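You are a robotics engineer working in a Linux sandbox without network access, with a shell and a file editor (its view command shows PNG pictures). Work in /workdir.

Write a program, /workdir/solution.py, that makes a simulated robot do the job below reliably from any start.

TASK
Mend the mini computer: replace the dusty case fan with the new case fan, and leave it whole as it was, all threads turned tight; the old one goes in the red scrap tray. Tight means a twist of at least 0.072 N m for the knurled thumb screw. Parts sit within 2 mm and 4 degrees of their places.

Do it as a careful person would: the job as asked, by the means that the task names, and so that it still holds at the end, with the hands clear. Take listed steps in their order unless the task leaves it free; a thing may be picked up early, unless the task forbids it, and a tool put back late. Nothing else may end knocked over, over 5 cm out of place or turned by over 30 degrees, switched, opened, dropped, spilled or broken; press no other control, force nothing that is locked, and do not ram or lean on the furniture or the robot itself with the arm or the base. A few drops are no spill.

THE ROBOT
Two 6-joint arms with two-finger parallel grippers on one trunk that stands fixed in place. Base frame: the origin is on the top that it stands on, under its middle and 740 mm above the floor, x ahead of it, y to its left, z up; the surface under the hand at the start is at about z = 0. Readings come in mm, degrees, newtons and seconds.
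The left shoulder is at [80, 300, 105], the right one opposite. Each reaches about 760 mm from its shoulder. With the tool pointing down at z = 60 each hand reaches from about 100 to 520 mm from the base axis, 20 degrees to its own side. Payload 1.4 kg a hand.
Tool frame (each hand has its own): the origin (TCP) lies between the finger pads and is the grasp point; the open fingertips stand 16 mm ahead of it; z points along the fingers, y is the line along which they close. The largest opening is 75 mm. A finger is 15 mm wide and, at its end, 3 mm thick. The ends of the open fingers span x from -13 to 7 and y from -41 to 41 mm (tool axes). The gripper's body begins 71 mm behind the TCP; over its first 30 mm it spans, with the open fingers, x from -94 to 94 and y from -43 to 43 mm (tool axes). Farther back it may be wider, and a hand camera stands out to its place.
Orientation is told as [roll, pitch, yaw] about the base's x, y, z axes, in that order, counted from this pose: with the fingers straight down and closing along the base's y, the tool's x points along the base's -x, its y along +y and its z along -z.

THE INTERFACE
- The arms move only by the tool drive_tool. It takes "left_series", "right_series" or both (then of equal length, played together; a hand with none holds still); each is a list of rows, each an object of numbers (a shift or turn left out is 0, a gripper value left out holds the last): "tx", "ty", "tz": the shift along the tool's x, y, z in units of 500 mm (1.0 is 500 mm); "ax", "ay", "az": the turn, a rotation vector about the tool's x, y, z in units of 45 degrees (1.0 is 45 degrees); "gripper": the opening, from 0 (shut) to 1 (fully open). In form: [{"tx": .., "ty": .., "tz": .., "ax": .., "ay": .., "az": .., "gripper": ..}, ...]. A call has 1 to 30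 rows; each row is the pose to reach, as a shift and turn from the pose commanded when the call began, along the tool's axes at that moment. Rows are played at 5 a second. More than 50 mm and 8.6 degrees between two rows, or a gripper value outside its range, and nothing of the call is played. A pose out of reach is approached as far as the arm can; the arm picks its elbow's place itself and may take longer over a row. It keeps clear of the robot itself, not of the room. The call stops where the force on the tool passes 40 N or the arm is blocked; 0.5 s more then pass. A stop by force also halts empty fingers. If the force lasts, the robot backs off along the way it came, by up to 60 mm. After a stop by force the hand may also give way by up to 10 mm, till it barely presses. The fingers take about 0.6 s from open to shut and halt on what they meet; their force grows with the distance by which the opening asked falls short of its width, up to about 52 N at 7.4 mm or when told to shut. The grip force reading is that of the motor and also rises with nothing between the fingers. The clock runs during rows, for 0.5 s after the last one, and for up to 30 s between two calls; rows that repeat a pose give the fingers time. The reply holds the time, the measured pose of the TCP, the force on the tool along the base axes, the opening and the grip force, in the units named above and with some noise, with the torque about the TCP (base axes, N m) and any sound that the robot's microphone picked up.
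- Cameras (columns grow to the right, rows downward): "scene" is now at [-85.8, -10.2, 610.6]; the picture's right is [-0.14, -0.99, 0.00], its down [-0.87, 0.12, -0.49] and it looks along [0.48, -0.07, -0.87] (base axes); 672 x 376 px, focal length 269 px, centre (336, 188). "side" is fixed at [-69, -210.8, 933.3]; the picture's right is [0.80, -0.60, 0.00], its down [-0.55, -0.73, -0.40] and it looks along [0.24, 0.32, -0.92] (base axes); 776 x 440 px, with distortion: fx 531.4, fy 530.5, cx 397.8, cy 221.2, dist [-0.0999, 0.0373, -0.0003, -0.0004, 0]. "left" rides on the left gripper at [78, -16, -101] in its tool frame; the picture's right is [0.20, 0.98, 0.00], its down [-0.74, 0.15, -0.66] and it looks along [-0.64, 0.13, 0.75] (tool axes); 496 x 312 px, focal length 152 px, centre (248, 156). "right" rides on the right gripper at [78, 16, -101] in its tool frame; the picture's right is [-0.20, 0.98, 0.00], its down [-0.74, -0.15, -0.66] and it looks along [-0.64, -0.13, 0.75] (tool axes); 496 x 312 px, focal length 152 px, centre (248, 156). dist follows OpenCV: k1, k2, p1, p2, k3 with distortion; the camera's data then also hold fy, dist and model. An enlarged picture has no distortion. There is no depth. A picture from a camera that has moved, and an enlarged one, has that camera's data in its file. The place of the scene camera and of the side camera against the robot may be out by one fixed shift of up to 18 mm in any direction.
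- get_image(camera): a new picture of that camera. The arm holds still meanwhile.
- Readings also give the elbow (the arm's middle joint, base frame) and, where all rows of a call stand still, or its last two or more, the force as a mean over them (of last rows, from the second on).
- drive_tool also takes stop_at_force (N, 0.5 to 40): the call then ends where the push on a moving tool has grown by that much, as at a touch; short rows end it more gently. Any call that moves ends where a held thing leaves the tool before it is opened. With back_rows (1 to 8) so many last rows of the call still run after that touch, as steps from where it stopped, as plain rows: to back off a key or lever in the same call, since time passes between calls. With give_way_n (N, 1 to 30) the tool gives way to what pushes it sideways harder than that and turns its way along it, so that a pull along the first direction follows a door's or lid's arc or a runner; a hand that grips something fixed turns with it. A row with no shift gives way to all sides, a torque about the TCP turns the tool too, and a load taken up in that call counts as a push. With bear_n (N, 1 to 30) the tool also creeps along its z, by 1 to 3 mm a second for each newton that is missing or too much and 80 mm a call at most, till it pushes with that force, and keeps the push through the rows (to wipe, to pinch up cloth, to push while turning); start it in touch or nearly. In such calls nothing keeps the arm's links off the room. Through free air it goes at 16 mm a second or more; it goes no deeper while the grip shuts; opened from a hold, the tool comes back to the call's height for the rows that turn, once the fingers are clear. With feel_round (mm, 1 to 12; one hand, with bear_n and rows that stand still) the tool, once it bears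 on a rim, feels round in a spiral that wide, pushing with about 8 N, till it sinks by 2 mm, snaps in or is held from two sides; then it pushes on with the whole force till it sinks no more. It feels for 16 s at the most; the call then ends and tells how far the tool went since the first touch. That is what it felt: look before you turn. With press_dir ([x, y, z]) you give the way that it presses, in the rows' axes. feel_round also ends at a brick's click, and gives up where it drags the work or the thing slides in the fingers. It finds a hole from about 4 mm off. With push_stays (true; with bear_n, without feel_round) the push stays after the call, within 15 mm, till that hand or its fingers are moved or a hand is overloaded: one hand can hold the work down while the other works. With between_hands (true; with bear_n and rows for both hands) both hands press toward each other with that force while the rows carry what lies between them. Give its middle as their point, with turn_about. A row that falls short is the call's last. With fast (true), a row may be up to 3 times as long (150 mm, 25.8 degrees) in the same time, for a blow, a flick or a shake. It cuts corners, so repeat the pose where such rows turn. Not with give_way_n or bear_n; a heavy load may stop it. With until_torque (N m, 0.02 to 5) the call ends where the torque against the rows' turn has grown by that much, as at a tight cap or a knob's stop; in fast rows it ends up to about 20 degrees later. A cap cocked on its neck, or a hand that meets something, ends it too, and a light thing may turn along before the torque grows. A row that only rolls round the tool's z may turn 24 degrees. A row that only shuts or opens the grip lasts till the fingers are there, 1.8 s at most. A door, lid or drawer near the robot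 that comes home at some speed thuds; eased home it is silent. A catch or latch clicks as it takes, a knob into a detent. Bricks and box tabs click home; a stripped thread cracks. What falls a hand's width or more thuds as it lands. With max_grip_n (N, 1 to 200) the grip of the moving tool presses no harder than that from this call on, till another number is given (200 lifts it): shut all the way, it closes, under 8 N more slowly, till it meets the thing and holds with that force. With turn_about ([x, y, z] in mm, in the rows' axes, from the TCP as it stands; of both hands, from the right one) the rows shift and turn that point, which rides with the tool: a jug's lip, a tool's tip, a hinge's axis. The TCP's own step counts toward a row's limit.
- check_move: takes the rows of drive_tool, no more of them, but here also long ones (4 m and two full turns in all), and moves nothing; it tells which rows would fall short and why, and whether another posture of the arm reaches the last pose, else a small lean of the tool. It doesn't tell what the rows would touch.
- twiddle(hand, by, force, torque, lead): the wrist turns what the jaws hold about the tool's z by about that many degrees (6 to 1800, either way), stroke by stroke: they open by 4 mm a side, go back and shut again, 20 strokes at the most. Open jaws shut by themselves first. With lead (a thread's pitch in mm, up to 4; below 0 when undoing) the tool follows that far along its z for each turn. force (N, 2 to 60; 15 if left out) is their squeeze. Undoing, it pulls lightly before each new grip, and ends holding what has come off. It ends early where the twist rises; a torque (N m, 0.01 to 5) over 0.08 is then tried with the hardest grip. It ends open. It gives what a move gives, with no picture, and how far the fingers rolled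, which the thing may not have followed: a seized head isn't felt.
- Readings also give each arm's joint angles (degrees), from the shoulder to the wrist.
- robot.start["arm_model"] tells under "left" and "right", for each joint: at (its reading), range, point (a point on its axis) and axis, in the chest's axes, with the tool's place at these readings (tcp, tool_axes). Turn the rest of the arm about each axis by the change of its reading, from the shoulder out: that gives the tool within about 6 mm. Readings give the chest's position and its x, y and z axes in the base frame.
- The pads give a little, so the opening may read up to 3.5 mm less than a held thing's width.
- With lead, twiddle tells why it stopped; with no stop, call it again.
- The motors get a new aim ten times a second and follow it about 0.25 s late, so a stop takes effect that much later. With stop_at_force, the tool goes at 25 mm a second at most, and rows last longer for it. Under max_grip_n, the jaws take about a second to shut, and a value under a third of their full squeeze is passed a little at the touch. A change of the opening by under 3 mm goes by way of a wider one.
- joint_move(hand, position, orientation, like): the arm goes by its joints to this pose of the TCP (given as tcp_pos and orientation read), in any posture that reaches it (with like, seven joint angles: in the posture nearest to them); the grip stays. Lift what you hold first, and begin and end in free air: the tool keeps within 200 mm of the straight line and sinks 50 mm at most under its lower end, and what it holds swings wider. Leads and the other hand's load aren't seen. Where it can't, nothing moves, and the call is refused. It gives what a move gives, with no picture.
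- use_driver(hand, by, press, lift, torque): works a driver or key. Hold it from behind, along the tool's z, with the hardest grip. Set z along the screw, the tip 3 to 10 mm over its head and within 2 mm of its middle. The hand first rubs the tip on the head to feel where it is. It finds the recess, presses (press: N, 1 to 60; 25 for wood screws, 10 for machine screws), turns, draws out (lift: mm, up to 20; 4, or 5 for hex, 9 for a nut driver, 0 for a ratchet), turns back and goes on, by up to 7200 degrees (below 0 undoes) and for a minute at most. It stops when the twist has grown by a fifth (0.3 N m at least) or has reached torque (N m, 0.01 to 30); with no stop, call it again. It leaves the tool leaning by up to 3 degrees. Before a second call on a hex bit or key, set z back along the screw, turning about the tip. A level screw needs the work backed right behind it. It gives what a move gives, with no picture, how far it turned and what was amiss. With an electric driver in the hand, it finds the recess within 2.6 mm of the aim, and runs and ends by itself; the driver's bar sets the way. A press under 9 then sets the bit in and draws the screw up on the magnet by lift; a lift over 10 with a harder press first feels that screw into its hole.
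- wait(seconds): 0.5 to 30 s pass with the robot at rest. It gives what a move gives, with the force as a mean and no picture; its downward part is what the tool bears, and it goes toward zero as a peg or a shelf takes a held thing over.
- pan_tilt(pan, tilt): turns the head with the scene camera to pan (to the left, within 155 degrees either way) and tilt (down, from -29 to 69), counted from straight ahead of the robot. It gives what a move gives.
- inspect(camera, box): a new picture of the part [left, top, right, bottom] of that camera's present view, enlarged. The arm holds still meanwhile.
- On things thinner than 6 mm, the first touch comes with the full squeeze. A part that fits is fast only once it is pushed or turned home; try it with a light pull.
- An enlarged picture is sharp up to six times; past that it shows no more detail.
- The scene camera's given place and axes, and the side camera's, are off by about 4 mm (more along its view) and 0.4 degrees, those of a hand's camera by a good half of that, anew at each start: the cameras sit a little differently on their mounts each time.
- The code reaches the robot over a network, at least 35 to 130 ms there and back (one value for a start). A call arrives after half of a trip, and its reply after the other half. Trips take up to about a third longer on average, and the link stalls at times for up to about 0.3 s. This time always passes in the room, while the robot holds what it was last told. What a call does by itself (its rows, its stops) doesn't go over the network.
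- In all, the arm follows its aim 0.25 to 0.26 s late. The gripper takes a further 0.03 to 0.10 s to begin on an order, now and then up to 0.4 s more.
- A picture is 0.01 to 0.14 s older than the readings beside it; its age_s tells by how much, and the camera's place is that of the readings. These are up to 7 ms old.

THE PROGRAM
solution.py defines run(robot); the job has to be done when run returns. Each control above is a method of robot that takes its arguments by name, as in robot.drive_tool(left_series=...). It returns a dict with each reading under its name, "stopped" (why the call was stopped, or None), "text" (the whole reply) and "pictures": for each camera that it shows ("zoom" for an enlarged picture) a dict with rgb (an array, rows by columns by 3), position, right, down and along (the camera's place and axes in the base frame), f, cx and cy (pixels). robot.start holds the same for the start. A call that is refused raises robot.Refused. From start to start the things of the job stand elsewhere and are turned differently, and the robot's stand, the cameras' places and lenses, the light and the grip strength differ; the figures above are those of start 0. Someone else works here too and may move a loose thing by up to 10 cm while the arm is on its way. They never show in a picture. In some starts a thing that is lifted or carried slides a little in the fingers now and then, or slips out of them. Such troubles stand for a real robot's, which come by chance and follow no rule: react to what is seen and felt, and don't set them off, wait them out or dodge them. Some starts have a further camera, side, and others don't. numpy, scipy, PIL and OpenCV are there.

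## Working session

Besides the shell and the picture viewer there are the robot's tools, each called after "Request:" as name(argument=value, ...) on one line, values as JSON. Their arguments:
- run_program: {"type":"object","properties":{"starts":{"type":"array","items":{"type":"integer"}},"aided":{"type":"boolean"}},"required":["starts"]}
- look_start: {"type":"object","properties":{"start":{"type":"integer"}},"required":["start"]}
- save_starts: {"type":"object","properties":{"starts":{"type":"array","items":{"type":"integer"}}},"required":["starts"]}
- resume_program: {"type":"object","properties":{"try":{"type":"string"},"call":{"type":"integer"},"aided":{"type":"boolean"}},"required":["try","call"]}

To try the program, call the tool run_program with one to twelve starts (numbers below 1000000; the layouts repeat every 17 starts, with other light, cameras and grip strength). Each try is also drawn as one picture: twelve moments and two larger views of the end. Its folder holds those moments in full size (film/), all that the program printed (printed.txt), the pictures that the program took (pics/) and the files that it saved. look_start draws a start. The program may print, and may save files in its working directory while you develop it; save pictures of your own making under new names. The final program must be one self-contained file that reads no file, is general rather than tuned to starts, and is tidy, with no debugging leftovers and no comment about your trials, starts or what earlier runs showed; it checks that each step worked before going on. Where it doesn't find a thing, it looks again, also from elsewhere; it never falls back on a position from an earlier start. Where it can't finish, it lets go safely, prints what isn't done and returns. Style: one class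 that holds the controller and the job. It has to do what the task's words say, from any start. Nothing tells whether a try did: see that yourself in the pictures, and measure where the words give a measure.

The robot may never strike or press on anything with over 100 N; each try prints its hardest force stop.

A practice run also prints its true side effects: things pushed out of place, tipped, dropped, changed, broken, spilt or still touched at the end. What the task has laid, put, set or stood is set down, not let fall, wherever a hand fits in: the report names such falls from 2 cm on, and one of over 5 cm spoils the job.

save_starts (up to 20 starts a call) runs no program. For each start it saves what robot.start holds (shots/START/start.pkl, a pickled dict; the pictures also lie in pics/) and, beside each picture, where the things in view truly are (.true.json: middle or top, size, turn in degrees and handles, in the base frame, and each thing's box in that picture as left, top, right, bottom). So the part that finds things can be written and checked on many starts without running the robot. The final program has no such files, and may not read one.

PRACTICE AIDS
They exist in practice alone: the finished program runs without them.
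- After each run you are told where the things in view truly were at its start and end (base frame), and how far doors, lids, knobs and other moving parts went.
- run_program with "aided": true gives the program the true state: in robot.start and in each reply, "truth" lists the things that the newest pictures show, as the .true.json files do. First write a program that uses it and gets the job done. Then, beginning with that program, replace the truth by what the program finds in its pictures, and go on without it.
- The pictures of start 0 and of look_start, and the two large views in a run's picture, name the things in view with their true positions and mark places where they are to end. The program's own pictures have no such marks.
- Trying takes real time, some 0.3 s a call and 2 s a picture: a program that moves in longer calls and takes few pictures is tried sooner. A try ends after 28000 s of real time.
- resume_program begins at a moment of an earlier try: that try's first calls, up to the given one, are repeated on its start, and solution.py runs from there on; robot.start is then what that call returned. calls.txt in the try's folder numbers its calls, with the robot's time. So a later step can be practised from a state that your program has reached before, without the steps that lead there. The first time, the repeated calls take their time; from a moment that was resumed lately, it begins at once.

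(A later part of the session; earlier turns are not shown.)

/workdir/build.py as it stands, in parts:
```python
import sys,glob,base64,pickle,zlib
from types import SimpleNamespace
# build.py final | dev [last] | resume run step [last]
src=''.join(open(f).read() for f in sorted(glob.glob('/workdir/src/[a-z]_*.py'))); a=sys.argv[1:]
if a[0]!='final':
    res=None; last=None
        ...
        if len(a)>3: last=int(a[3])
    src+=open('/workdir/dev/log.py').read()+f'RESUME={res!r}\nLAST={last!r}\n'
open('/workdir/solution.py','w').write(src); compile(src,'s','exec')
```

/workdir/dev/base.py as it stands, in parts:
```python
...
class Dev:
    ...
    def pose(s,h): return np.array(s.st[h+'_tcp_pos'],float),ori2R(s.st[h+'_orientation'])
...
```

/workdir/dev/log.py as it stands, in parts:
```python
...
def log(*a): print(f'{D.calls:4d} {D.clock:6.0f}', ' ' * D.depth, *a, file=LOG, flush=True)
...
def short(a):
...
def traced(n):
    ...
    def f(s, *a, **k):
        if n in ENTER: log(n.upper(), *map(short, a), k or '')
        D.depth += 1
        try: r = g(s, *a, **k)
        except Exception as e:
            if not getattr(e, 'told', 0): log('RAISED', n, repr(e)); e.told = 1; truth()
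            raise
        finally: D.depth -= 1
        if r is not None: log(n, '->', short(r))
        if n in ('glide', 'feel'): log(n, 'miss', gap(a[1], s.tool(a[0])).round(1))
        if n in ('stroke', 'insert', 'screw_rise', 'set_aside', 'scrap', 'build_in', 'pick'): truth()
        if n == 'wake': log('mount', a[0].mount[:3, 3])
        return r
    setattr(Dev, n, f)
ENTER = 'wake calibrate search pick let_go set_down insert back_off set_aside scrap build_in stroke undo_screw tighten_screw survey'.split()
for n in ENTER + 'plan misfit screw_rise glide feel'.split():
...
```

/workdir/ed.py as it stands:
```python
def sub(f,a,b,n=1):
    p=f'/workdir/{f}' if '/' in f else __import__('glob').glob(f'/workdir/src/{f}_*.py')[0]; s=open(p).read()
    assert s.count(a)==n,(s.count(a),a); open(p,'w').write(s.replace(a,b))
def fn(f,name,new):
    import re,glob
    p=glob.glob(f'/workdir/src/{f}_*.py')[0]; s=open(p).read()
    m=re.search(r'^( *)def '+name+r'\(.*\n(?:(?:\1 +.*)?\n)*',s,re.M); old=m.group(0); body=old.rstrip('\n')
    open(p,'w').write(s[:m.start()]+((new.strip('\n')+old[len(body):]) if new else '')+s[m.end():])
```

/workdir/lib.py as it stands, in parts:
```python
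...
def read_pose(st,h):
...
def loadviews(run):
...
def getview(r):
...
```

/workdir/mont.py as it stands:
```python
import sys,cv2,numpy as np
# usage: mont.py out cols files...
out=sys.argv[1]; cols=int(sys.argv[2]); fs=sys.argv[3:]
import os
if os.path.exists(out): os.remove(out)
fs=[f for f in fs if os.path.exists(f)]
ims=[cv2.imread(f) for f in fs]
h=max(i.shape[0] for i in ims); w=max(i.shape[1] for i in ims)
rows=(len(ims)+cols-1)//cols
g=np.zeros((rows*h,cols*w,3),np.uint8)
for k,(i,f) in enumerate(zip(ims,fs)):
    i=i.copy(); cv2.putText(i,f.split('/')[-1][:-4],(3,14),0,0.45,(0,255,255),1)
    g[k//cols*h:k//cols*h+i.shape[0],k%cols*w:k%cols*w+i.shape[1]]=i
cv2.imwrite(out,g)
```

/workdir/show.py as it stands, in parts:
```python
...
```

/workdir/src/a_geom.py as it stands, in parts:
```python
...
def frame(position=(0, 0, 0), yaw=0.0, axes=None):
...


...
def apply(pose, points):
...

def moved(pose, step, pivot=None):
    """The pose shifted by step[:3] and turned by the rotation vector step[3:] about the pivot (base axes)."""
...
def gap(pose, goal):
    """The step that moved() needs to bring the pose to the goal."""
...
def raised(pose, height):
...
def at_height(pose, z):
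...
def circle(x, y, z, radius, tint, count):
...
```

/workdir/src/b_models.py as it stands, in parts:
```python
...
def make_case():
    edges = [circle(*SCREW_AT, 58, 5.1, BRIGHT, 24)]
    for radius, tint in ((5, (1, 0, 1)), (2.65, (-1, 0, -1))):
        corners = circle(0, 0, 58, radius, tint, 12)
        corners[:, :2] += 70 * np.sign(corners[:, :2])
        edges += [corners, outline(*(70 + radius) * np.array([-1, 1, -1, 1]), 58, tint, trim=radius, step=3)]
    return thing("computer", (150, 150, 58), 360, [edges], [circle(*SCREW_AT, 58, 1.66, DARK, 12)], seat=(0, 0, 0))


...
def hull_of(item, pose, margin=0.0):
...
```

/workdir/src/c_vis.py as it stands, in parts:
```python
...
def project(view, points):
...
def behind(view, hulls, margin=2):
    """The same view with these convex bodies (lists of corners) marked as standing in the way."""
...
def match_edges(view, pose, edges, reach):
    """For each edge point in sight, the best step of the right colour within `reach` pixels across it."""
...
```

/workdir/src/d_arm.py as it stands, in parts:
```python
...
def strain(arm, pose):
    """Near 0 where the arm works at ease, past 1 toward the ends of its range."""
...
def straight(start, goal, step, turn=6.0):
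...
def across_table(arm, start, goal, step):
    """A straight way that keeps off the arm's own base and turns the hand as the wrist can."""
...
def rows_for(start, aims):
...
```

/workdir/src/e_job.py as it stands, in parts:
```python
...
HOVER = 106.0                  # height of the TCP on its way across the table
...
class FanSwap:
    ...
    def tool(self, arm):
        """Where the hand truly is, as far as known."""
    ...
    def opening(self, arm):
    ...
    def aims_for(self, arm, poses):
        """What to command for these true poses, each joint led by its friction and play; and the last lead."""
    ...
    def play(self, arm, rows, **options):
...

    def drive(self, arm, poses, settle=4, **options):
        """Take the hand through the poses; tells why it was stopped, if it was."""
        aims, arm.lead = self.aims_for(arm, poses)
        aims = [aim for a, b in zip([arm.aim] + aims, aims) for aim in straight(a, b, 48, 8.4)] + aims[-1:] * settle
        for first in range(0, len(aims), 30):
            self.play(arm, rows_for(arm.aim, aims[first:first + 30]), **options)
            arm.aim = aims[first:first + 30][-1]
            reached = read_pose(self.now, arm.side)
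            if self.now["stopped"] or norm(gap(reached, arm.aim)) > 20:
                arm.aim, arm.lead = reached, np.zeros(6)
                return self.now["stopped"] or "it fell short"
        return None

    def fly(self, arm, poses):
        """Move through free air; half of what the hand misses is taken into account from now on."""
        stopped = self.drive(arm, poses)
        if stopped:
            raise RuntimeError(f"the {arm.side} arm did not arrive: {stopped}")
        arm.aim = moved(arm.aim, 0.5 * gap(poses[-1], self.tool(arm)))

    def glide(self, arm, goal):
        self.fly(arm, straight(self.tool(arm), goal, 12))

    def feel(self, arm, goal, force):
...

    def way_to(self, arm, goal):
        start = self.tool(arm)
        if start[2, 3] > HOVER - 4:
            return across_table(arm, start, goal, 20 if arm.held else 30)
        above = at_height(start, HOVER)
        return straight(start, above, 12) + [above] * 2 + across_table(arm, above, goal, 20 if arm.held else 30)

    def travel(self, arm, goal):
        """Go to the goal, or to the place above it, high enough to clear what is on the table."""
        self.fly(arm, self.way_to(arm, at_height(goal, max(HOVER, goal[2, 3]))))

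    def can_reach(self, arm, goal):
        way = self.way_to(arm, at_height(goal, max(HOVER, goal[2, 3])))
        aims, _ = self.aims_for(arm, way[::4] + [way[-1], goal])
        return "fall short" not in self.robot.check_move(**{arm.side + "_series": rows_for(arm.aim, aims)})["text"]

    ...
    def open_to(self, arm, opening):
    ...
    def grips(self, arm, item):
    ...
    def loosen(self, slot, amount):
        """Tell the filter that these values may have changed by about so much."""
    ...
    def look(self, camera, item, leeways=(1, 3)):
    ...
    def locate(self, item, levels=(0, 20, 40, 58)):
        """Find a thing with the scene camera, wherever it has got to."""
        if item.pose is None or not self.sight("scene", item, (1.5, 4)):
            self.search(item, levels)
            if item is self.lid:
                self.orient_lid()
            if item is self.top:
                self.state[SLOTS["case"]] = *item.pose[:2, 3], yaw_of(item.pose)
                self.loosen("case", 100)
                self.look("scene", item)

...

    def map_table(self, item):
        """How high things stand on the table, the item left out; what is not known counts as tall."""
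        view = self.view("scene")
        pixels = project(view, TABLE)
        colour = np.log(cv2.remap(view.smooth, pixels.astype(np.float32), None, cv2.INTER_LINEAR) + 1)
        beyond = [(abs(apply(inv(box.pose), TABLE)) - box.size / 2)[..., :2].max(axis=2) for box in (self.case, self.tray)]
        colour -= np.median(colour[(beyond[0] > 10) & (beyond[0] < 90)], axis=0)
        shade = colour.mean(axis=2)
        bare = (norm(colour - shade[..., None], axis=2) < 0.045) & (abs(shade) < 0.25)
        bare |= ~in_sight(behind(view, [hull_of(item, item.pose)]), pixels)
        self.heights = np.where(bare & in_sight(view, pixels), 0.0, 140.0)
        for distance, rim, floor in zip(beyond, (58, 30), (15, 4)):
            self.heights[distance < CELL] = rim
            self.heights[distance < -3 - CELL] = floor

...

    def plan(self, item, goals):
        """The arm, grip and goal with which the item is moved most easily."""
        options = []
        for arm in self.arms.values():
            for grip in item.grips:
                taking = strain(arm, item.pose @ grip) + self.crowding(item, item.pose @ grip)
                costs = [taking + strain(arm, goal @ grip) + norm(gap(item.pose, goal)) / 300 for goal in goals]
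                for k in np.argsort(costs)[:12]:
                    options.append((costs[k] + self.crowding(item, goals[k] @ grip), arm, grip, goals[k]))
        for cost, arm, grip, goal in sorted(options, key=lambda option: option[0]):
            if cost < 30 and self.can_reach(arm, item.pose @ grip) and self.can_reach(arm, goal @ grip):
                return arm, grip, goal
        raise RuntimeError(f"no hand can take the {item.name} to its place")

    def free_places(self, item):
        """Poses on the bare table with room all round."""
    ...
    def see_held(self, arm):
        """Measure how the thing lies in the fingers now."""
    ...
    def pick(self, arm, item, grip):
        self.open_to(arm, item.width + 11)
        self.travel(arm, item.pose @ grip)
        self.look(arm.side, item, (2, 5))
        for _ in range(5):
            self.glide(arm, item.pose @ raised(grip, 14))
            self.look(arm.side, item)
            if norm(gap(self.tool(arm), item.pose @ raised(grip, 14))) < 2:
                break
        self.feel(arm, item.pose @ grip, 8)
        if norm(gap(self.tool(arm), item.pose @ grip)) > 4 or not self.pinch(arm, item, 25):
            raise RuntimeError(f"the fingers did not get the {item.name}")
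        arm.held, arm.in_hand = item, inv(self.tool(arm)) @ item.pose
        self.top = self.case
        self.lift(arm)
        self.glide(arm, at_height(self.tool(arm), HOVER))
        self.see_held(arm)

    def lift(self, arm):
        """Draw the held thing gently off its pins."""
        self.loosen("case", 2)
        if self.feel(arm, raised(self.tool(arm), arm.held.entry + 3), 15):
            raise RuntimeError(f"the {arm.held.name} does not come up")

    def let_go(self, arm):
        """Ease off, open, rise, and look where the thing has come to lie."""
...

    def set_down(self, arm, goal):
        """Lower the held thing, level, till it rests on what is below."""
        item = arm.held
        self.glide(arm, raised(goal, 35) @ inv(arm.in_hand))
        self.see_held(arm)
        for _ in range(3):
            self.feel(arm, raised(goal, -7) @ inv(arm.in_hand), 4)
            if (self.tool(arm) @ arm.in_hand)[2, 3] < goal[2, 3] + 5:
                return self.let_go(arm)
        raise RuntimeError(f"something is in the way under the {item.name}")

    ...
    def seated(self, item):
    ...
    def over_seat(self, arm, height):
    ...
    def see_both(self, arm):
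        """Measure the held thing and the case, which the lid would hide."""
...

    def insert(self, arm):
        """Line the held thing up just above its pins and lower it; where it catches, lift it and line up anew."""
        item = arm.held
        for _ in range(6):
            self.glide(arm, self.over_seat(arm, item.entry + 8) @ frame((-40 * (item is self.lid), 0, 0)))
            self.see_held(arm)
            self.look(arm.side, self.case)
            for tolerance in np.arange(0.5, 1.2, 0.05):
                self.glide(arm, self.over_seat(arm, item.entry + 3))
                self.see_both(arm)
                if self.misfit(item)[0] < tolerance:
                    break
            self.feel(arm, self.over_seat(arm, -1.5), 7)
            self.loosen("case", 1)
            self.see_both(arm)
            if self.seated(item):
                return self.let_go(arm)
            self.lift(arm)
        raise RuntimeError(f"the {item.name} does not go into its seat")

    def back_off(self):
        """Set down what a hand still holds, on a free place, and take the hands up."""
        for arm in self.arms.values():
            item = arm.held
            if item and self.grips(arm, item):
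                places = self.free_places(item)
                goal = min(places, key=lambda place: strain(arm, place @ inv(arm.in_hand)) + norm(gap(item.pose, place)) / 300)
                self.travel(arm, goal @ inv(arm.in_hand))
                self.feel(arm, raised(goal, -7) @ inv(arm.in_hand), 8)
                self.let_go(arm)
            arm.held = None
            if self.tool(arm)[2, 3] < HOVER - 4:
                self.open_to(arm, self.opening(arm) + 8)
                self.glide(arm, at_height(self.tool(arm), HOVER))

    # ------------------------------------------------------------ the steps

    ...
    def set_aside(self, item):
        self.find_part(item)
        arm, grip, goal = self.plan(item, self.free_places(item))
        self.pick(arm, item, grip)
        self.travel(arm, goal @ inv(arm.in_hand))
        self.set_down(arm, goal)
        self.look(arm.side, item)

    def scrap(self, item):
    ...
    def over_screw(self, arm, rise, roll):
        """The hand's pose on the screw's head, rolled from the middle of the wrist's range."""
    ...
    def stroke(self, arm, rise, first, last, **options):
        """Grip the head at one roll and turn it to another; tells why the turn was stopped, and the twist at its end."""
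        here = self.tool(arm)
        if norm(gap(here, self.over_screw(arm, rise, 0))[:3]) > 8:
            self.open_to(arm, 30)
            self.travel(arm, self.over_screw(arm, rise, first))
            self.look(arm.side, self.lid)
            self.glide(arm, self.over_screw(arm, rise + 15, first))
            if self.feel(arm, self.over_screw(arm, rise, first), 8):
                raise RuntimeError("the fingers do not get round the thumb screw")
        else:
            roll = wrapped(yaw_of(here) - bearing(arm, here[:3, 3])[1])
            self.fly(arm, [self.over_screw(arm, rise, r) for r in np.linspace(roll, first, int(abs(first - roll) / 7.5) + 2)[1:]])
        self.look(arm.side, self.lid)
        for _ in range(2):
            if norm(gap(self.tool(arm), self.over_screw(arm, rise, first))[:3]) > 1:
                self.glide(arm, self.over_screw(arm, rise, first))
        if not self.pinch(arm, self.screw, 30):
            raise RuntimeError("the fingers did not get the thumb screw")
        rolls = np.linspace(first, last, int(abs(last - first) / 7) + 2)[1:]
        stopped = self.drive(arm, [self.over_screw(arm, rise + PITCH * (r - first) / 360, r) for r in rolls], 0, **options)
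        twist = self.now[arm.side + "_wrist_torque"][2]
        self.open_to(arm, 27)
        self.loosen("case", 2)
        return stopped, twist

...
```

View /workdir/pics/m.png

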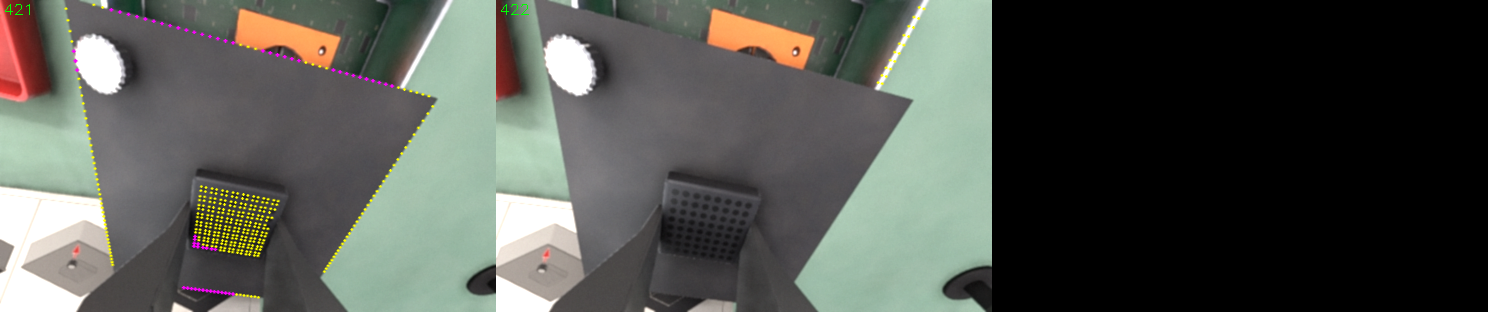

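```bash
cd /workdir && cat > t1.py <<'EOF'
from lib import *
R=[r for s in (2,7,11) for r in [r for r in loadviews(f'020_start{s}') if r.name=='computer' and r.n<400][::6]]; V=[getview(r) for r in R]
for rad,tint in ((5,(1,0,1)),(2.65,(-1,0,-1))):
    c=circle(0,0,58,rad,tint,4); c[:,:2]+=70*np.sign(c[:,:2]); o=[]
    for r,v in zip(R,V):
        pl,px,ac,st=match_edges(v,r.fit,c,4)
        for p,u,a,s in zip(pl,px,ac,st):
            if s>.9: d=np.r_[np.sign(p[:2])/2**.5,0]; q=project(v,apply(r.fit,[p,p+d])); o.append(((u-q[0])@a)/((q[1]-q[0])@a))
    print(rad,np.percentile(o,[20,50,80]),'-> radius',rad-np.median(o)/.414)
EOF
python3 t1.py; python3 - <<'EOF'
from ed import *
fn('e','drive','''
    def drive(self, arm, poses, settle=4, **options):
        """Take the hand through the poses; tells why it was stopped, if it was."""
        aims, arm.lead = self.aims_for(arm, poses)
        aims = [aim for a, b in zip([arm.aim] + aims, aims) for aim in straight(a, b, 48, 8.4)] + aims[-1:] * settle
        for first in range(0, len(aims), 30):
            self.play(arm, rows_for(arm.aim, aims[first:first + 30]), **options)
            arm.aim = aims[first:first + 30][-1]
            if self.now["stopped"]:
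                arm.aim, arm.lead = read_pose(self.now, arm.side), np.zeros(6)
                return self.now["stopped"]
        return None
''')
fn('e','fly','''
    def fly(self, arm, poses):
        """Move through free air; part of what the hand misses is taken into account from now on."""
        stopped = self.drive(arm, poses)
        miss = gap(poses[-1], self.tool(arm))
        if not stopped:
            arm.aim = moved(arm.aim, miss if norm(miss) > 6 else 0.4 * miss)
        if stopped or norm(miss) > 20:
            raise RuntimeError(f"the {arm.side} arm did not arrive: {stopped or 'it fell short'}")
''')
fn('e','feel','''
    def feel(self, arm, goal):
        """Move in short, slow stages; tells whether something held the hand back."""
        way, poses = gap(self.tool(arm), goal)[:3], straight(self.tool(arm), goal, 2)
        for stage in (poses[first:first + 3] for first in range(0, len(poses), 3)):
            if self.drive(arm, stage, 1, stop_at_force=22) or gap(self.tool(arm), stage[-1])[:3] @ way > 3.2 * norm(way):
                return True
        return False

    def hover(self, arm):
        """The height at which the hand, and what it holds, clears the things on the table."""
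        if not arm.held:
            return HOVER
        return 70 + hull_of(arm.held, arm.in_hand)[:, 2].max()

    def rise(self, arm):
        self.glide(arm, at_height(self.tool(arm), self.hover(arm)))
''')
fn('e','way_to','''
    def way_to(self, arm, goal):
        """The way to the goal, or to the place above it, high enough to clear what is on the table."""
        start = self.tool(arm)
        above, goal = (at_height(pose, max(pose[2, 3], self.hover(arm))) for pose in (start, goal))
        rising = straight(start, above, 12) + [above] * 2 if above[2, 3] > start[2, 3] + 4 else []
        return rising + across_table(arm, above, goal, 20 if arm.held else 30)
''')
fn('e','travel','''
    def travel(self, arm, goal):
        self.fly(arm, self.way_to(arm, goal))
''')
sub('e','way = self.way_to(arm, at_height(goal, max(HOVER, goal[2, 3])))','way = self.way_to(arm, goal)')
sub('e','''        self.feel(arm, item.pose @ grip, 8)
        if norm(gap(self.tool(arm), item.pose @ grip)) > 4 or not''','''        self.feel(arm, item.pose @ grip)
        if norm(gap(self.tool(arm), item.pose @ grip)) > 4 or not''')
sub('e','''        self.lift(arm)
        self.glide(arm, at_height(self.tool(arm), HOVER))
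''','''        self.lift(arm)
''')
sub('e','raised(self.tool(arm), arm.held.entry + 3), 15)','raised(self.tool(arm), arm.held.entry + 3))')
fn('e','set_down','''
    def set_down(self, arm, goal):
        """Lower the held thing, level, till it rests on what is below."""
        self.glide(arm, raised(goal, 30) @ inv(arm.in_hand))
        self.see_held(arm)
        self.feel(arm, raised(goal, -12) @ inv(arm.in_hand))
        if (self.tool(arm) @ arm.in_hand)[2, 3] > goal[2, 3] + 7:
            raise RuntimeError(f"something is in the way under the {arm.held.name}")
        self.let_go(arm)
''')
fn('e','insert','''
    def insert(self, arm):
        """Line the held thing up just above its pins and lower it; where it catches, lift it and try a little aside."""
        item = arm.held
        self.see_both(arm)
        self.glide(arm, self.over_seat(arm, item.entry + 8))
        for aside in ((0, 0), (0.8, 0), (-0.8, 0), (0, 0.7), (0, -0.7), (1.4, 0), (-1.4, 0)):
            shift = frame((*aside, 0))
            for tolerance in np.arange(0.5, 1.2, 0.07):
                self.see_both(arm)
                goal = self.over_seat(arm, item.entry + 3) @ shift
                if norm(gap(self.tool(arm), goal) * (1, 1, 0.2, 0.3, 0.3, 1)) < tolerance:
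                    break
                self.glide(arm, goal)
            self.feel(arm, self.over_seat(arm, -3) @ shift)
            self.loosen("case", 1)
            self.see_both(arm)
            if self.seated(item):
                return self.let_go(arm)
            self.feel(arm, self.over_seat(arm, item.entry + 3))
        raise RuntimeError(f"the {item.name} does not go into its seat")
''')
sub('e','''        self.pick(arm, item, grip)
        self.travel(arm, goal @ inv(arm.in_hand) @ frame((-40 * (item is self.lid), 0, 0)))
        self.see_held(arm)
        self.look(arm.side, self.case)
''','''        if item is self.lid:
            self.travel(arm, goal @ grip)
            self.look(arm.side, self.case, (2, 5))
        self.pick(arm, item, grip)
        self.travel(arm, goal @ inv(arm.in_hand))
''')
fn('e','back_off','''
    def back_off(self):
        """Take the hands up, and set down on a free place what one of them still holds."""
        for arm in self.arms.values():
            item = arm.held = arm.held if arm.held and self.grips(arm, arm.held) else None
            if self.tool(arm)[2, 3] < self.hover(arm) - 4:
                if not item:
                    self.open_to(arm, self.opening(arm) + 6)
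                self.rise(arm)
            if item:
                self.map_table()
                goal = min(self.free_places(item), key=lambda place: self.effort(arm, item, inv(arm.in_hand), place))
                self.travel(arm, goal @ inv(arm.in_hand))
                self.feel(arm, raised(goal, -12) @ inv(arm.in_hand))
                self.let_go(arm)
''')
sub('e','''    def map_table(self, item):
        """How high things stand on the table, the item left out;''','''    def map_table(self, *items):
        """How high things stand on the table, the items left out;''')
sub('e','behind(view, [hull_of(item, item.pose)]), pixels)','behind(view, [hull_of(item, item.pose) for item in items]), pixels)')
sub('e','''    def plan(self''','''    def effort(self, arm, item, grip, goal):
        return strain(arm, goal @ grip) + norm(gap(item.pose, goal)) / 300

    def plan(self''')
sub('e','taking + strain(arm, goal @ grip) + norm(gap(item.pose, goal)) / 300 for','taking + self.effort(arm, item, grip, goal) for')
sub('dev/log.py',"        if r is not None: log(n, '->', short(r))","        if r is not None and n != 'feel': log(n, '->', short(r))")
sub('dev/log.py',"log(n, 'miss', gap(a[1], s.tool(a[0])).round(1))","log(n, 'HELD' if r else 'miss', gap(a[1], s.tool(a[0])).round(1))")
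EOF
```

```text
5 [-0.61 -0.54 -0.14] -> radius 6.303290585797551
2.65 [-0.6  -0.46  0.45] -> radius 3.7539058056667347
```

```bash
cd /workdir && python3 - <<'EOF'
from ed import *
sub('b','((5, (1, 0, 1)), (2.65, (-1, 0, -1)))','((6.2, (1, 0, 1)), (3.85, (-1, 0, -1)))')
sub('b','+= 70 * np.sign','+= 68.8 * np.sign'); sub('b','(70 + radius)','(68.8 + radius)')
sub('e','self.over_screw(arm, rise, first), 8)','self.over_screw(arm, rise, first))')
EOF
grep -n "self.feel(" src/e_job.py | grep -E ", [0-9]+\)" | grep -v raised; python3 -m pyflakes --version 2>/dev/null; python3 build.py dev; python3 smoke.py 2>&1 | tail -3
```

```text
(no output)
```

Request:
run_program(starts=[1,4,6,8,9,14], aided=true)

```text
start 1: the program ran to its end; ended at 1863 s after 1482 calls; force stops 0; side effects: none; picture: runs/021_start1/film.png
truly, at the start (base frame, mm): new case fan middle [159.0, 159.0, 5.0], turned -38.0 degrees; mini computer lid middle [265.0, 30.0, 63.0], turned -90.0 degrees; knurled thumb screw middle [206.0, -29.0, 63.0], turned -90.0 degrees; scrap top [240.0, -170.0, 4.0], turned -90.0 degrees; green cross screwdriver middle [381.0, 385.0, 70.0], turned -90.0 degrees; screwdriver foot middle [380.0, 385.0, 20.0], turned -90.0 degrees; netbook blower middle [288.0, 380.0, 4.0], turned -90.0 degrees; leaflet middle [480.0, 88.0, 133.0], turned -95.0 degrees; red scrap tray middle [240.0, -170.0, 15.0], turned -90.0 degrees; screw rail middle [200.0, 365.0, 9.0], turned -90.0 degrees; flat netbook battery middle [290.0, 492.0, 17.0], turned 0.0 degrees; battery rest middle [290.0, 485.0, 6.0], turned 0.0 degrees; mini computer middle [265.0, 30.0, 29.0], turned -90.0 degrees; black pack lid middle [345.0, -660.0, 14.0], turned -90.0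 degrees; nickel contact plate middle [167.0, -590.0, 15.0], turned -90.0 degrees; green guard board middle [222.0, -650.0, 15.0], turned -90.0 degrees
truly, at the end (base frame, mm): new case fan middle [243.0, 42.0, 25.0], turned -90.0 degrees; orange air duct middle [273.0, 42.0, 35.0], turned -90.0 degrees; blue drive bridge middle [253.0, 31.0, 49.0], turned -90.0 degrees; mini computer lid middle [422.0, -243.0, 11.0], turned -89.0 degrees; knurled thumb screw middle [363.0, -303.0, 13.0], turned 91.0 degrees; dusty case fan middle [241.0, -172.0, 9.0], turned 0.0 degrees; scrap top [240.0, -170.0, 4.0], turned -90.0 degrees; mini computer middle [265.0, 30.0, 29.0], turned -90.0 degrees; nickel contact plate middle [167.0, -590.0, 15.0], turned -90.0 degrees; nickel contact plate middle [167.0, -630.0, 15.0], turned -90.0 degrees; red scrap tray middle [240.0, -170.0, 15.0], turned -90.0 degrees; slotted parts block middle [182.0, -650.0, 7.0], turned -90.0 degrees; green guard board middle [222.0, -650.0, 15.0], turned -90.0 degrees; nickel contact plate middle [167.0, -670.0, 15.0], turned -90.0 degrees; leaflet middle [508.0, 79.0, 133.0], turned -85.0 degrees; black pack lid middle [345.0, -660.0, 14.0], turned -90.0 degrees
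the new fan does not go into its seat
the new fan does not go into its seat
the new fan does not go into its seat
the new fan does not go into its seat
the drive bridge does not sit in its place
the drive bridge does not sit in its place
the drive bridge does not sit in its place
the drive bridge does not sit in its place
the drive bridge does not sit in its place
the drive bridge does not sit in its place
Not done: fit the drive bridge; fit the lid; tighten the thumb screw

start 4: the program ran to its end; ended at 1063 s after 653 calls; force stops 0; side effects: none; picture: runs/021_start4/film.png
truly, at the start (base frame, mm): new case fan middle [72.0, 106.0, 5.0], turned -40.0 degrees; mini computer lid middle [265.0, 30.0, 63.0], turned -90.0 degrees; knurled thumb screw middle [206.0, -29.0, 63.0], turned -90.0 degrees; scrap top [240.0, -170.0, 4.0], turned -90.0 degrees; green cross screwdriver middle [381.0, 385.0, 70.0], turned -90.0 degrees; screwdriver foot middle [380.0, 385.0, 20.0], turned -90.0 degrees; netbook blower middle [288.0, 380.0, 4.0], turned -90.0 degrees; red scrap tray middle [240.0, -170.0, 15.0], turned -90.0 degrees; screw rail middle [200.0, 365.0, 9.0], turned -90.0 degrees; flat netbook battery middle [290.0, 492.0, 17.0], turned 0.0 degrees; battery rest middle [290.0, 485.0, 6.0], turned 0.0 degrees; leaflet middle [465.0, -29.0, 133.0], turned -91.0 degrees; mini computer middle [265.0, 30.0, 29.0], turned -90.0 degrees; nickel contact plate middle [167.0, -590.0, 15.0], turned -90.0 degrees; nickel contact plate middle [167.0, -630.0, 15.0], turned -90.0 degrees; green guard board middle [222.0, -650.0, 15.0], turned -90.0 degrees
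truly, at the end (base frame, mm): new case fan middle [243.0, 42.0, 25.0], turned -90.0 degrees; orange air duct middle [273.0, 42.0, 35.0], turned -90.0 degrees; blue drive bridge middle [252.0, 30.0, 49.0], turned -90.0 degrees; mini computer lid middle [284.0, -359.0, 11.0], turned -90.0 degrees; knurled thumb screw middle [225.0, -417.0, 13.0], turned 103.0 degrees; dusty case fan middle [240.0, -172.0, 9.0], turned 0.0 degrees; scrap top [240.0, -170.0, 4.0], turned -90.0 degrees; mini computer middle [265.0, 30.0, 29.0], turned -90.0 degrees; nickel contact plate middle [167.0, -590.0, 15.0], turned -90.0 degrees; nickel contact plate middle [167.0, -630.0, 15.0], turned -90.0 degrees; leaflet middle [465.0, -29.0, 133.0], turned -91.0 degrees; red scrap tray middle [240.0, -170.0, 15.0], turned -90.0 degrees; slotted parts block middle [182.0, -650.0, 7.0], turned -90.0 degrees; nickel contact plate middle [167.0, -670.0, 15.0], turned -90.0 degrees; green guard board middle [222.0, -650.0, 15.0], turned -90.0 degrees; black pack lid middle [345.0, -660.0, 14.0], turned -90.0 degrees
the drive bridge is not where it was
the drive bridge does not sit in its place
the drive bridge does not sit in its place
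the drive bridge does not sit in its place
the drive bridge does not sit in its place
the drive bridge does not sit in its place
Not done: fit the drive bridge; fit the lid; tighten the thumb screw

start 6: the program ran to its end; ended at 1719 s after 834 calls; force stops 0; side effects: none; picture: runs/021_start6/film.png
truly, at the start (base frame, mm): new case fan middle [233.0, 140.0, 5.0], turned -137.0 degrees; mini computer lid middle [265.0, -20.0, 63.0], turned -90.0 degrees; knurled thumb screw middle [206.0, -79.0, 63.0], turned -90.0 degrees; scrap top [240.0, -220.0, 4.0], turned -90.0 degrees; green cross screwdriver middle [381.0, 335.0, 70.0], turned -90.0 degrees; netbook blower middle [288.0, 330.0, 4.0], turned -90.0 degrees; screwdriver foot middle [380.0, 335.0, 20.0], turned -90.0 degrees; silver cross screw middle [200.0, 329.0, 18.0], turned -90.0 degrees; red scrap tray middle [240.0, -220.0, 15.0], turned -90.0 degrees; screw rail middle [200.0, 315.0, 9.0], turned -90.0 degrees; silver cross screw middle [200.0, 357.0, 18.0], turned -90.0 degrees; flat netbook battery middle [290.0, 442.0, 17.0], turned 0.0 degrees; leaflet middle [464.0, -39.0, 133.0], turned -89.0 degrees; mini computer middle [265.0, -20.0, 29.0], turned -90.0 degrees; blue netbook middle [285.0, 650.0, 13.0], turned -90.0 degrees; nickel contact plate middle [167.0, -640.0, 15.0], turned -90.0 degrees
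truly, at the end (base frame, mm): new case fan middle [245.0, -12.0, 25.0], turned -88.0 degrees; mini computer lid middle [267.0, -23.0, 63.0], turned -88.0 degrees; knurled thumb screw middle [211.0, -84.0, 63.0], turned 44.0 degrees; dusty case fan middle [241.0, -221.0, 9.0], turned -90.0 degrees; scrap top [240.0, -220.0, 4.0], turned -90.0 degrees; silver cross screw middle [200.0, 357.0, 18.0], turned -90.0 degrees; nickel contact plate middle [167.0, -640.0, 15.0], turned -90.0 degrees; flat netbook battery middle [290.0, 442.0, 17.0], turned 0.0 degrees; silver cross screw middle [200.0, 329.0, 18.0], turned -90.0 degrees; nickel contact plate middle [167.0, -680.0, 15.0], turned -90.0 degrees; screw rail middle [200.0, 315.0, 9.0], turned -90.0 degrees; slotted parts block middle [182.0, -700.0, 7.0], turned -90.0 degrees; blue netbook middle [285.0, 650.0, 13.0], turned -90.0 degrees; netbook blower middle [288.0, 330.0, 4.0], turned -90.0 degrees; green guard board middle [222.0, -700.0, 15.0], turned -90.0 degrees; nickel contact plate middle [167.0, -720.0, 15.0], turned -90.0 degrees
the drive bridge does not sit in its place
the thumb screw is not in the lid

start 8: the program ran to its end; ended at 1065 s after 705 calls; force stops 0; side effects: none; picture: runs/021_start8/film.png
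truly, at the start (base frame, mm): new case fan middle [111.0, 14.0, 5.0], turned 134.0 degrees; mini computer lid middle [265.0, 80.0, 63.0], turned -90.0 degrees; knurled thumb screw middle [206.0, 21.0, 63.0], turned -90.0 degrees; scrap top [240.0, -120.0, 4.0], turned -90.0 degrees; green cross screwdriver middle [381.0, 435.0, 70.0], turned -90.0 degrees; silver cross screw middle [200.0, 373.0, 18.0], turned -90.0 degrees; netbook blower middle [288.0, 430.0, 4.0], turned -90.0 degrees; silver cross screw middle [200.0, 401.0, 18.0], turned -90.0 degrees; screwdriver foot middle [380.0, 435.0, 20.0], turned -90.0 degrees; screw rail middle [200.0, 415.0, 9.0], turned -90.0 degrees; silver cross screw middle [200.0, 429.0, 18.0], turned -90.0 degrees; silver cross screw middle [200.0, 457.0, 18.0], turned -90.0 degrees; mini computer middle [265.0, 80.0, 29.0], turned -90.0 degrees; flat netbook battery middle [290.0, 542.0, 17.0], turned 0.0 degrees; red scrap tray middle [240.0, -120.0, 15.0], turned -90.0 degrees; battery rest middle [290.0, 535.0, 6.0], turned 0.0 degrees
truly, at the end (base frame, mm): new case fan middle [242.0, 92.0, 25.0], turned 90.0 degrees; orange air duct middle [273.0, 92.0, 35.0], turned -90.0 degrees; blue drive bridge middle [253.0, 79.0, 49.0], turned -90.0 degrees; mini computer lid middle [289.0, -300.0, 11.0], turned 89.0 degrees; knurled thumb screw middle [349.0, -241.0, 13.0], turned -101.0 degrees; dusty case fan middle [242.0, -121.0, 9.0], turned -180.0 degrees; scrap top [240.0, -120.0, 4.0], turned -90.0 degrees; mini computer middle [265.0, 80.0, 29.0], turned -90.0 degrees; nickel contact plate middle [167.0, -540.0, 15.0], turned -90.0 degrees; nickel contact plate middle [167.0, -580.0, 15.0], turned -90.0 degrees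; slotted parts block middle [182.0, -600.0, 7.0], turned -90.0 degrees; nickel contact plate middle [167.0, -620.0, 15.0], turned -90.0 degrees; green guard board middle [222.0, -600.0, 15.0], turned -90.0 degrees; red scrap tray middle [240.0, -120.0, 15.0], turned -90.0 degrees; leaflet middle [481.0, 34.0, 133.0], turned -88.0 degrees; black pack lid middle [345.0, -610.0, 14.0], turned -90.0 degrees
the drive bridge does not sit in its place
the drive bridge does not sit in its place
the drive bridge does not sit in its place
the drive bridge does not sit in its place
the drive bridge does not sit in its place
the drive bridge does not sit in its place
Not done: fit the drive bridge; fit the lid; tighten the thumb screw

start 9: the program ran to its end; ended at 797 s after 432 calls; force stops 0; side effects: none; picture: runs/021_start9/film.png
truly, at the start (base frame, mm): new case fan middle [204.0, 158.0, 5.0], turned -32.0 degrees; mini computer lid middle [265.0, 30.0, 63.0], turned -90.0 degrees; knurled thumb screw middle [206.0, -29.0, 63.0], turned -90.0 degrees; scrap top [240.0, -170.0, 4.0], turned -90.0 degrees; green cross screwdriver middle [381.0, 385.0, 70.0], turned -90.0 degrees; screwdriver foot middle [380.0, 385.0, 20.0], turned -90.0 degrees; netbook blower middle [288.0, 380.0, 4.0], turned -90.0 degrees; red scrap tray middle [240.0, -170.0, 15.0], turned -90.0 degrees; screw rail middle [200.0, 365.0, 9.0], turned -90.0 degrees; flat netbook battery middle [290.0, 492.0, 17.0], turned 0.0 degrees; battery rest middle [290.0, 485.0, 6.0], turned 0.0 degrees; leaflet middle [466.0, -4.0, 133.0], turned -86.0 degrees; mini computer middle [265.0, 30.0, 29.0], turned -90.0 degrees; black pack lid middle [345.0, -660.0, 14.0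], turned -90.0 degrees; nickel contact plate middle [167.0, -590.0, 15.0], turned -90.0 degrees; green guard board middle [222.0, -650.0, 15.0], turned -90.0 degrees
truly, at the end (base frame, mm): new case fan middle [204.0, 158.0, 5.0], turned -32.0 degrees; orange air duct middle [255.0, 249.0, 5.0], turned -89.0 degrees; blue drive bridge middle [134.0, 45.0, 7.0], turned -89.0 degrees; mini computer lid middle [308.0, -346.0, 11.0], turned -89.0 degrees; knurled thumb screw middle [252.0, -407.0, 13.0], turned 98.0 degrees; dusty case fan middle [243.0, -172.0, 9.0], turned 0.0 degrees; scrap top [240.0, -171.0, 4.0], turned -90.0 degrees; mini computer middle [265.0, 28.0, 29.0], turned -89.0 degrees; nickel contact plate middle [167.0, -590.0, 15.0], turned -90.0 degrees; nickel contact plate middle [167.0, -630.0, 15.0], turned -90.0 degrees; screw rail middle [200.0, 365.0, 9.0], turned -90.0 degrees; slotted parts block middle [182.0, -650.0, 7.0], turned -90.0 degrees; green guard board middle [222.0, -650.0, 15.0], turned -90.0 degrees; nickel contact plate middle [167.0, -670.0, 15.0], turned -90.0 degrees; netbook blower middle [288.0, 380.0, 4.0], turned -90.0 degrees; green cross screwdriver middle [381.0, 385.0, 70.0], turned -90.0 degrees
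the fingers did not get the new fan
the fingers did not get the new fan
the fingers did not get the new fan
the fingers did not get the new fan
the fingers did not get the new fan
the fingers did not get the new fan
Not done: fit the new fan; fit the air duct; fit the drive bridge; fit the lid; tighten the thumb screw

start 14: the program ran to its end; ended at 229 s after 94 calls; force stops 0; side effects: none; picture: runs/021_start14/film.png
truly, at the start (base frame, mm): new case fan middle [143.0, 201.0, 5.0], turned 112.0 degrees; mini computer lid middle [215.0, -20.0, 63.0], turned -90.0 degrees; knurled thumb screw middle [156.0, -79.0, 63.0], turned -90.0 degrees; scrap top [190.0, -220.0, 4.0], turned -90.0 degrees; green cross screwdriver middle [331.0, 335.0, 70.0], turned -90.0 degrees; screwdriver foot middle [330.0, 335.0, 20.0], turned -90.0 degrees; red scrap tray middle [190.0, -220.0, 15.0], turned -90.0 degrees; netbook blower middle [238.0, 330.0, 4.0], turned -90.0 degrees; flat netbook battery middle [240.0, 442.0, 17.0], turned 0.0 degrees; leaflet middle [410.0, -73.0, 133.0], turned -89.0 degrees; screw rail middle [150.0, 315.0, 9.0], turned -90.0 degrees; mini computer middle [215.0, -20.0, 29.0], turned -90.0 degrees; leaflet middle [489.0, 650.0, 133.0], turned -90.0 degrees; blue netbook middle [235.0, 650.0, 13.0], turned -90.0 degrees; nickel contact plate middle [117.0, -640.0, 15.0], turned -90.0 degrees; black pack lid middle [295.0, -710.0, 14.0], turned -90.0 degrees
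truly, at the end (base frame, mm): new case fan middle [143.0, 201.0, 5.0], turned 112.0 degrees; mini computer lid middle [215.0, -20.0, 63.0], turned -90.0 degrees; knurled thumb screw middle [156.0, -79.0, 63.0], turned -90.0 degrees; scrap top [190.0, -220.0, 4.0], turned -90.0 degrees; red scrap tray middle [190.0, -220.0, 15.0], turned -90.0 degrees; flat netbook battery middle [240.0, 442.0, 17.0], turned 0.0 degrees; screw rail middle [150.0, 315.0, 9.0], turned -90.0 degrees; blue netbook middle [235.0, 650.0, 13.0], turned -90.0 degrees; netbook blower middle [238.0, 330.0, 4.0], turned -90.0 degrees; green cross screwdriver middle [331.0, 335.0, 70.0], turned -90.0 degrees; leaflet middle [410.0, -73.0, 133.0], turned -89.0 degrees; screwdriver foot middle [330.0, 335.0, 20.0], turned -90.0 degrees; mini computer middle [215.0, -20.0, 29.0], turned -90.0 degrees; leaflet middle [489.0, 650.0, 133.0], turned -90.0 degrees; nickel contact plate middle [117.0, -640.0, 15.0], turned -90.0 degrees
the right arm did not arrive: it fell short
the right arm did not arrive: it fell short
the right arm did not arrive: it fell short
the right arm did not arrive: it fell short
the right arm did not arrive: it fell short
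the right arm did not arrive: it fell short
Not done: find the things; undo the thumb screw; take off the lid; take off the drive bridge; take off the air duct; put the dusty fan in the scrap tray; fit the new fan; fit the air duct; fit the drive bridge; fit the lid; tighten the thumb screw
```

```bash
cd /workdir; ./R 021_start8 1 9; echo; ./R 021_start4 1 3; echo; V=1 ./R 021_start9 2 8; echo; V=1 W=260 ./R 021_start14 1 2; V=1 W=260 ./R 021_start14 2 3; echo; ./L 021_start1 | grep -v learn | awk '/misfit/{printf "%s:%s ", $1,$5}' | cut -c1-900; echo; ./L 021_start6 | sed -n '/STEP 9/,$p' | grep "misfit\|HELD\|stroke ->\|screw_rise\|RAISED\|STEP" | awk '{$2="";printf "%s| ", $0}'
```

```text
447 feel miss [-1. 0.9 2.5 0. 0.1 -0.]
448 left drive bridge r6 0.87 103/354 (244.6,83.5,42.3 y1.2 t0.2) d [-0. -0.2 0. -0.2 0.1 -0.]
449 left computer r6 0.87 263/420 (257.1,83.5,-0.4 y1.2 t0.2) d [-0.7 0.4 -0.8 0.1 -0. -0.1]
449 misfit -> [0.61,0.18,0.36]
449 LET_GO left 
452 glide miss [-0.4 0.6 0.1 -0.1 -0.1 -0.]
453 left computer r6 0.93 319/420 (257.7,83.0,-0.0 y1.2 t0.2) d [0.5 -0.4 0.3 -0.1 0. 0.]
454 left drive bridge r6 0.89 153/354 (245.1,83.0,41.4 y1.2 t4.0) d [0.5 -0.5 -1. -0.6 -4. 0.]
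454 misfit -> [0.38,-0.98,3.84]
454 RAISED build_in RuntimeError('the drive bridge does not sit in its place')

406 glide miss [0.1 0.1 0.3 -0.1 -0.2 -0.2]
407 left drive bridge r6 0.31 52/354 (149.0,-12.4,2.3 y0.2 t2.3) d [2.4 -6.3 0.6 0.5 -0.9 -0.3]
408 left drive bridge r18 0.48 81/354 (149.1,-33.7,2.8 y0.1 t2.6) d [2.5 -27.6 1.1 0. -0.9 -0.4]
408 RAISED pick RuntimeError('the drive bridge is not where it was')

333 . l 5 [203.6,157.7,37.3] F [3.1,5.2,13.2] Tz 0.16 o 60.0 
333 glide miss [1.3 3.9 2.2 1. -0.5 -0.]
334 left new fan r6 0.95 172/272 (197.3,153.4,-2.0 y56.6 t0.8) d [0.2 -0.2 0.1 -0.1 -0.1 0.]
335 . l 5 [203.4,157.4,37.0] F [3.8,6.0,17.3] Tz 0.2 o 59.8 
335 glide miss [1. 3.7 2.1 1. -0.4 -0.]
336 left new fan r6 0.95 172/272 (197.3,153.2,-2.0 y56.5 t0.7) d [-0. -0.2 -0. -0.1 -0. -0.]
337 . l 4 {'sf': 22} [202.5,158.0,34.6] F [4.7,8.0,24.5] Tz 0.33 o 59.6 
337 feel HELD [0.2 4.3 13.7 1.3 0.1 0.]
337 RAISED pick RuntimeError('the fingers did not get the new fan')

44 . r 30 [140.5,-473.2,166.3] F [-0.8,2.1,-2.5] Tz -0.04 o 75.1 
45 . r 2 [140.5,-473.2,166.3] F [-0.8,3.4,-2.3] Tz -0.05 o 75.1 
45 RAISED calibrate RuntimeError('the right arm did not arrive: it fell short')
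54 . r 22 [245.9,-307.0,166.5] F [-4.4,-0.7,-2.4] Tz 0.01 o 75.1 
54 glide miss [-4.4 1.5 -3.3 0. -0.3 1.]
55 . r 9 [245.7,-291.6,166.6] F [1.1,-1.3,1.4] Tz 0.04 o 75.1 
55 RAISED wake RuntimeError('the right arm did not arrive: it fell short')


588  STEP 9 fit the lid| 640  RAISED build_in RuntimeError('the thumb screw is not in the lid')| 720  misfit -> [0.75,-0.40,0.46]| 724  misfit -> [0.76,0.52,0.61]| 724  STEP 10 tighten the thumb screw| 728  screw_rise -> 5.23| 742  stroke -> [None,0.10]| 749  stroke -> [None,0.03]| 754  stroke -> [None,0.05]| 759  stroke -> [None,0.10]| 765  stroke -> [None,0.05]| 772  stroke -> [None,0.09]| 778  stroke -> [None,0.06]| 785  stroke -> [None,0.09]| 790  stroke -> [None,0.04]| 795  stroke -> [None,0.07]| 802  stroke -> [None,0.08]| 809  stroke -> [None,0.13]| 815  stroke -> [stopped in row 7 (right hand): the torque grew by the amount asked; the commanded pose is now the measured one,-0.18]| 822  stroke -> [None,0.29]| 829  stroke -> [None,0.28]| 834  screw_rise -> 0.53| 
```

```bash
cd /workdir && ./L 021_start1/ | grep -v learn | awk '/misfit/{printf "%s:%s ", $1,$5}' | cut -c1-700; echo; ./R 021_start1/ 1 7; V=1 ./L 021_start1/ | awk '$3=="."' | sed -E 's/\{[^}]*\}//' | awk '{split(substr($6,2),p,","); if(p[1]>340 && p[2]>-330) printf "%s%s%s ", $1,$4,$6}' | cut -c1-500; echo; ./R 021_start6 2 8; ./L 021_start9 | grep "plan" | tail -1; G=1.2 python3 show.py 021_start9 3 1 334 && cp pics/m.png pics/a.png; G=1.2 python3 show.py 021_start8 3 1 454 && python3 mont.py pics/b.png 2 pics/a.png pics/m.png && python3 -c "
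import cv2,numpy as np
a=cv2.imread('pics/a.png')[:,:496];b=cv2.imread('pics/m.png')[:,:496];import glob
c=cv2.imread(sorted(glob.glob('runs/021_start1/film/*'))[-1]); print(c.shape); c=cv2.resize(c,(int(c.shape[1]*624/c.shape[0]),624)); cv2.imwrite('pics/m.png',np.hstack([np.vstack([a,b]),c]))"
```

```text
637 right lid r300 0.54 188/648 (321.5,-410.4,-4.4 y0.2 t2.4) d [81.5 -130.4 -4.4 -1.4 2. 0.1]
637 right lid r300 0.05 14/648 (572.8,-12.5,0.1 y135.9 t2.2) d [332.8 -292.5 0.1 -2.4 1.3 135.9]
638 right lid r20 0.94 354/648 (320.8,-409.7,-4.0 y0.1 t2.5) d [-0.7 0.7 0.5 -0.1 0.1 -0.1]
638 right computer r20 0.43 167/420 (314.4,-408.9,-45.7 y0.1 t2.2) d [-7.1 1.5 -41.2 -0. -0.3 -0.]
640 scene thumb screw r9 0.48 23/48 (274.5,-461.7,-2.2 y0.1 t2.8) d [12.7 7.1 0.1 -0.2 0.2 0.]
640 scene thumb screw r9 0.21 10/48 (382.9,-478.0,-6.4 y90.0 t2.5) d [3.2 -9.2 0.1 0.1 0. -0.]
640 scene thumb screw r9 0.05 2/48 (372.0,-344.6,-9.7 y-179.9 t2.5) d [-7.6 6.2 -0.1 -0. -0. 0.]
640 scene thumb screw r9 0.18 9/48 (254.4,-341.1,-5.5 y-90.0 t2.6) d [-7.3 9.7 -0.1 -0.1 -0. 0.]
640 RAISED build_in RuntimeError('the thumb screw is not in the lid')
 416 772 plan -> [left,(0.0,0.0,19.5 y-90.0 t0.0),(233.1,34.6,20.0 y89.6 t0.1)]
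(400, 640, 3)awk: fatal: cannot open file `/workdir/runs/021_start1/views.bin/log.txt' for reading: Not a directory
awk: fatal: cannot open file `/workdir/runs/021_start1/views.bin/log.txt' for reading: Not a directory
awk: fatal: cannot open file `/workdir/runs/021_start1/views.bin/log.txt' for reading: Not a directory
```

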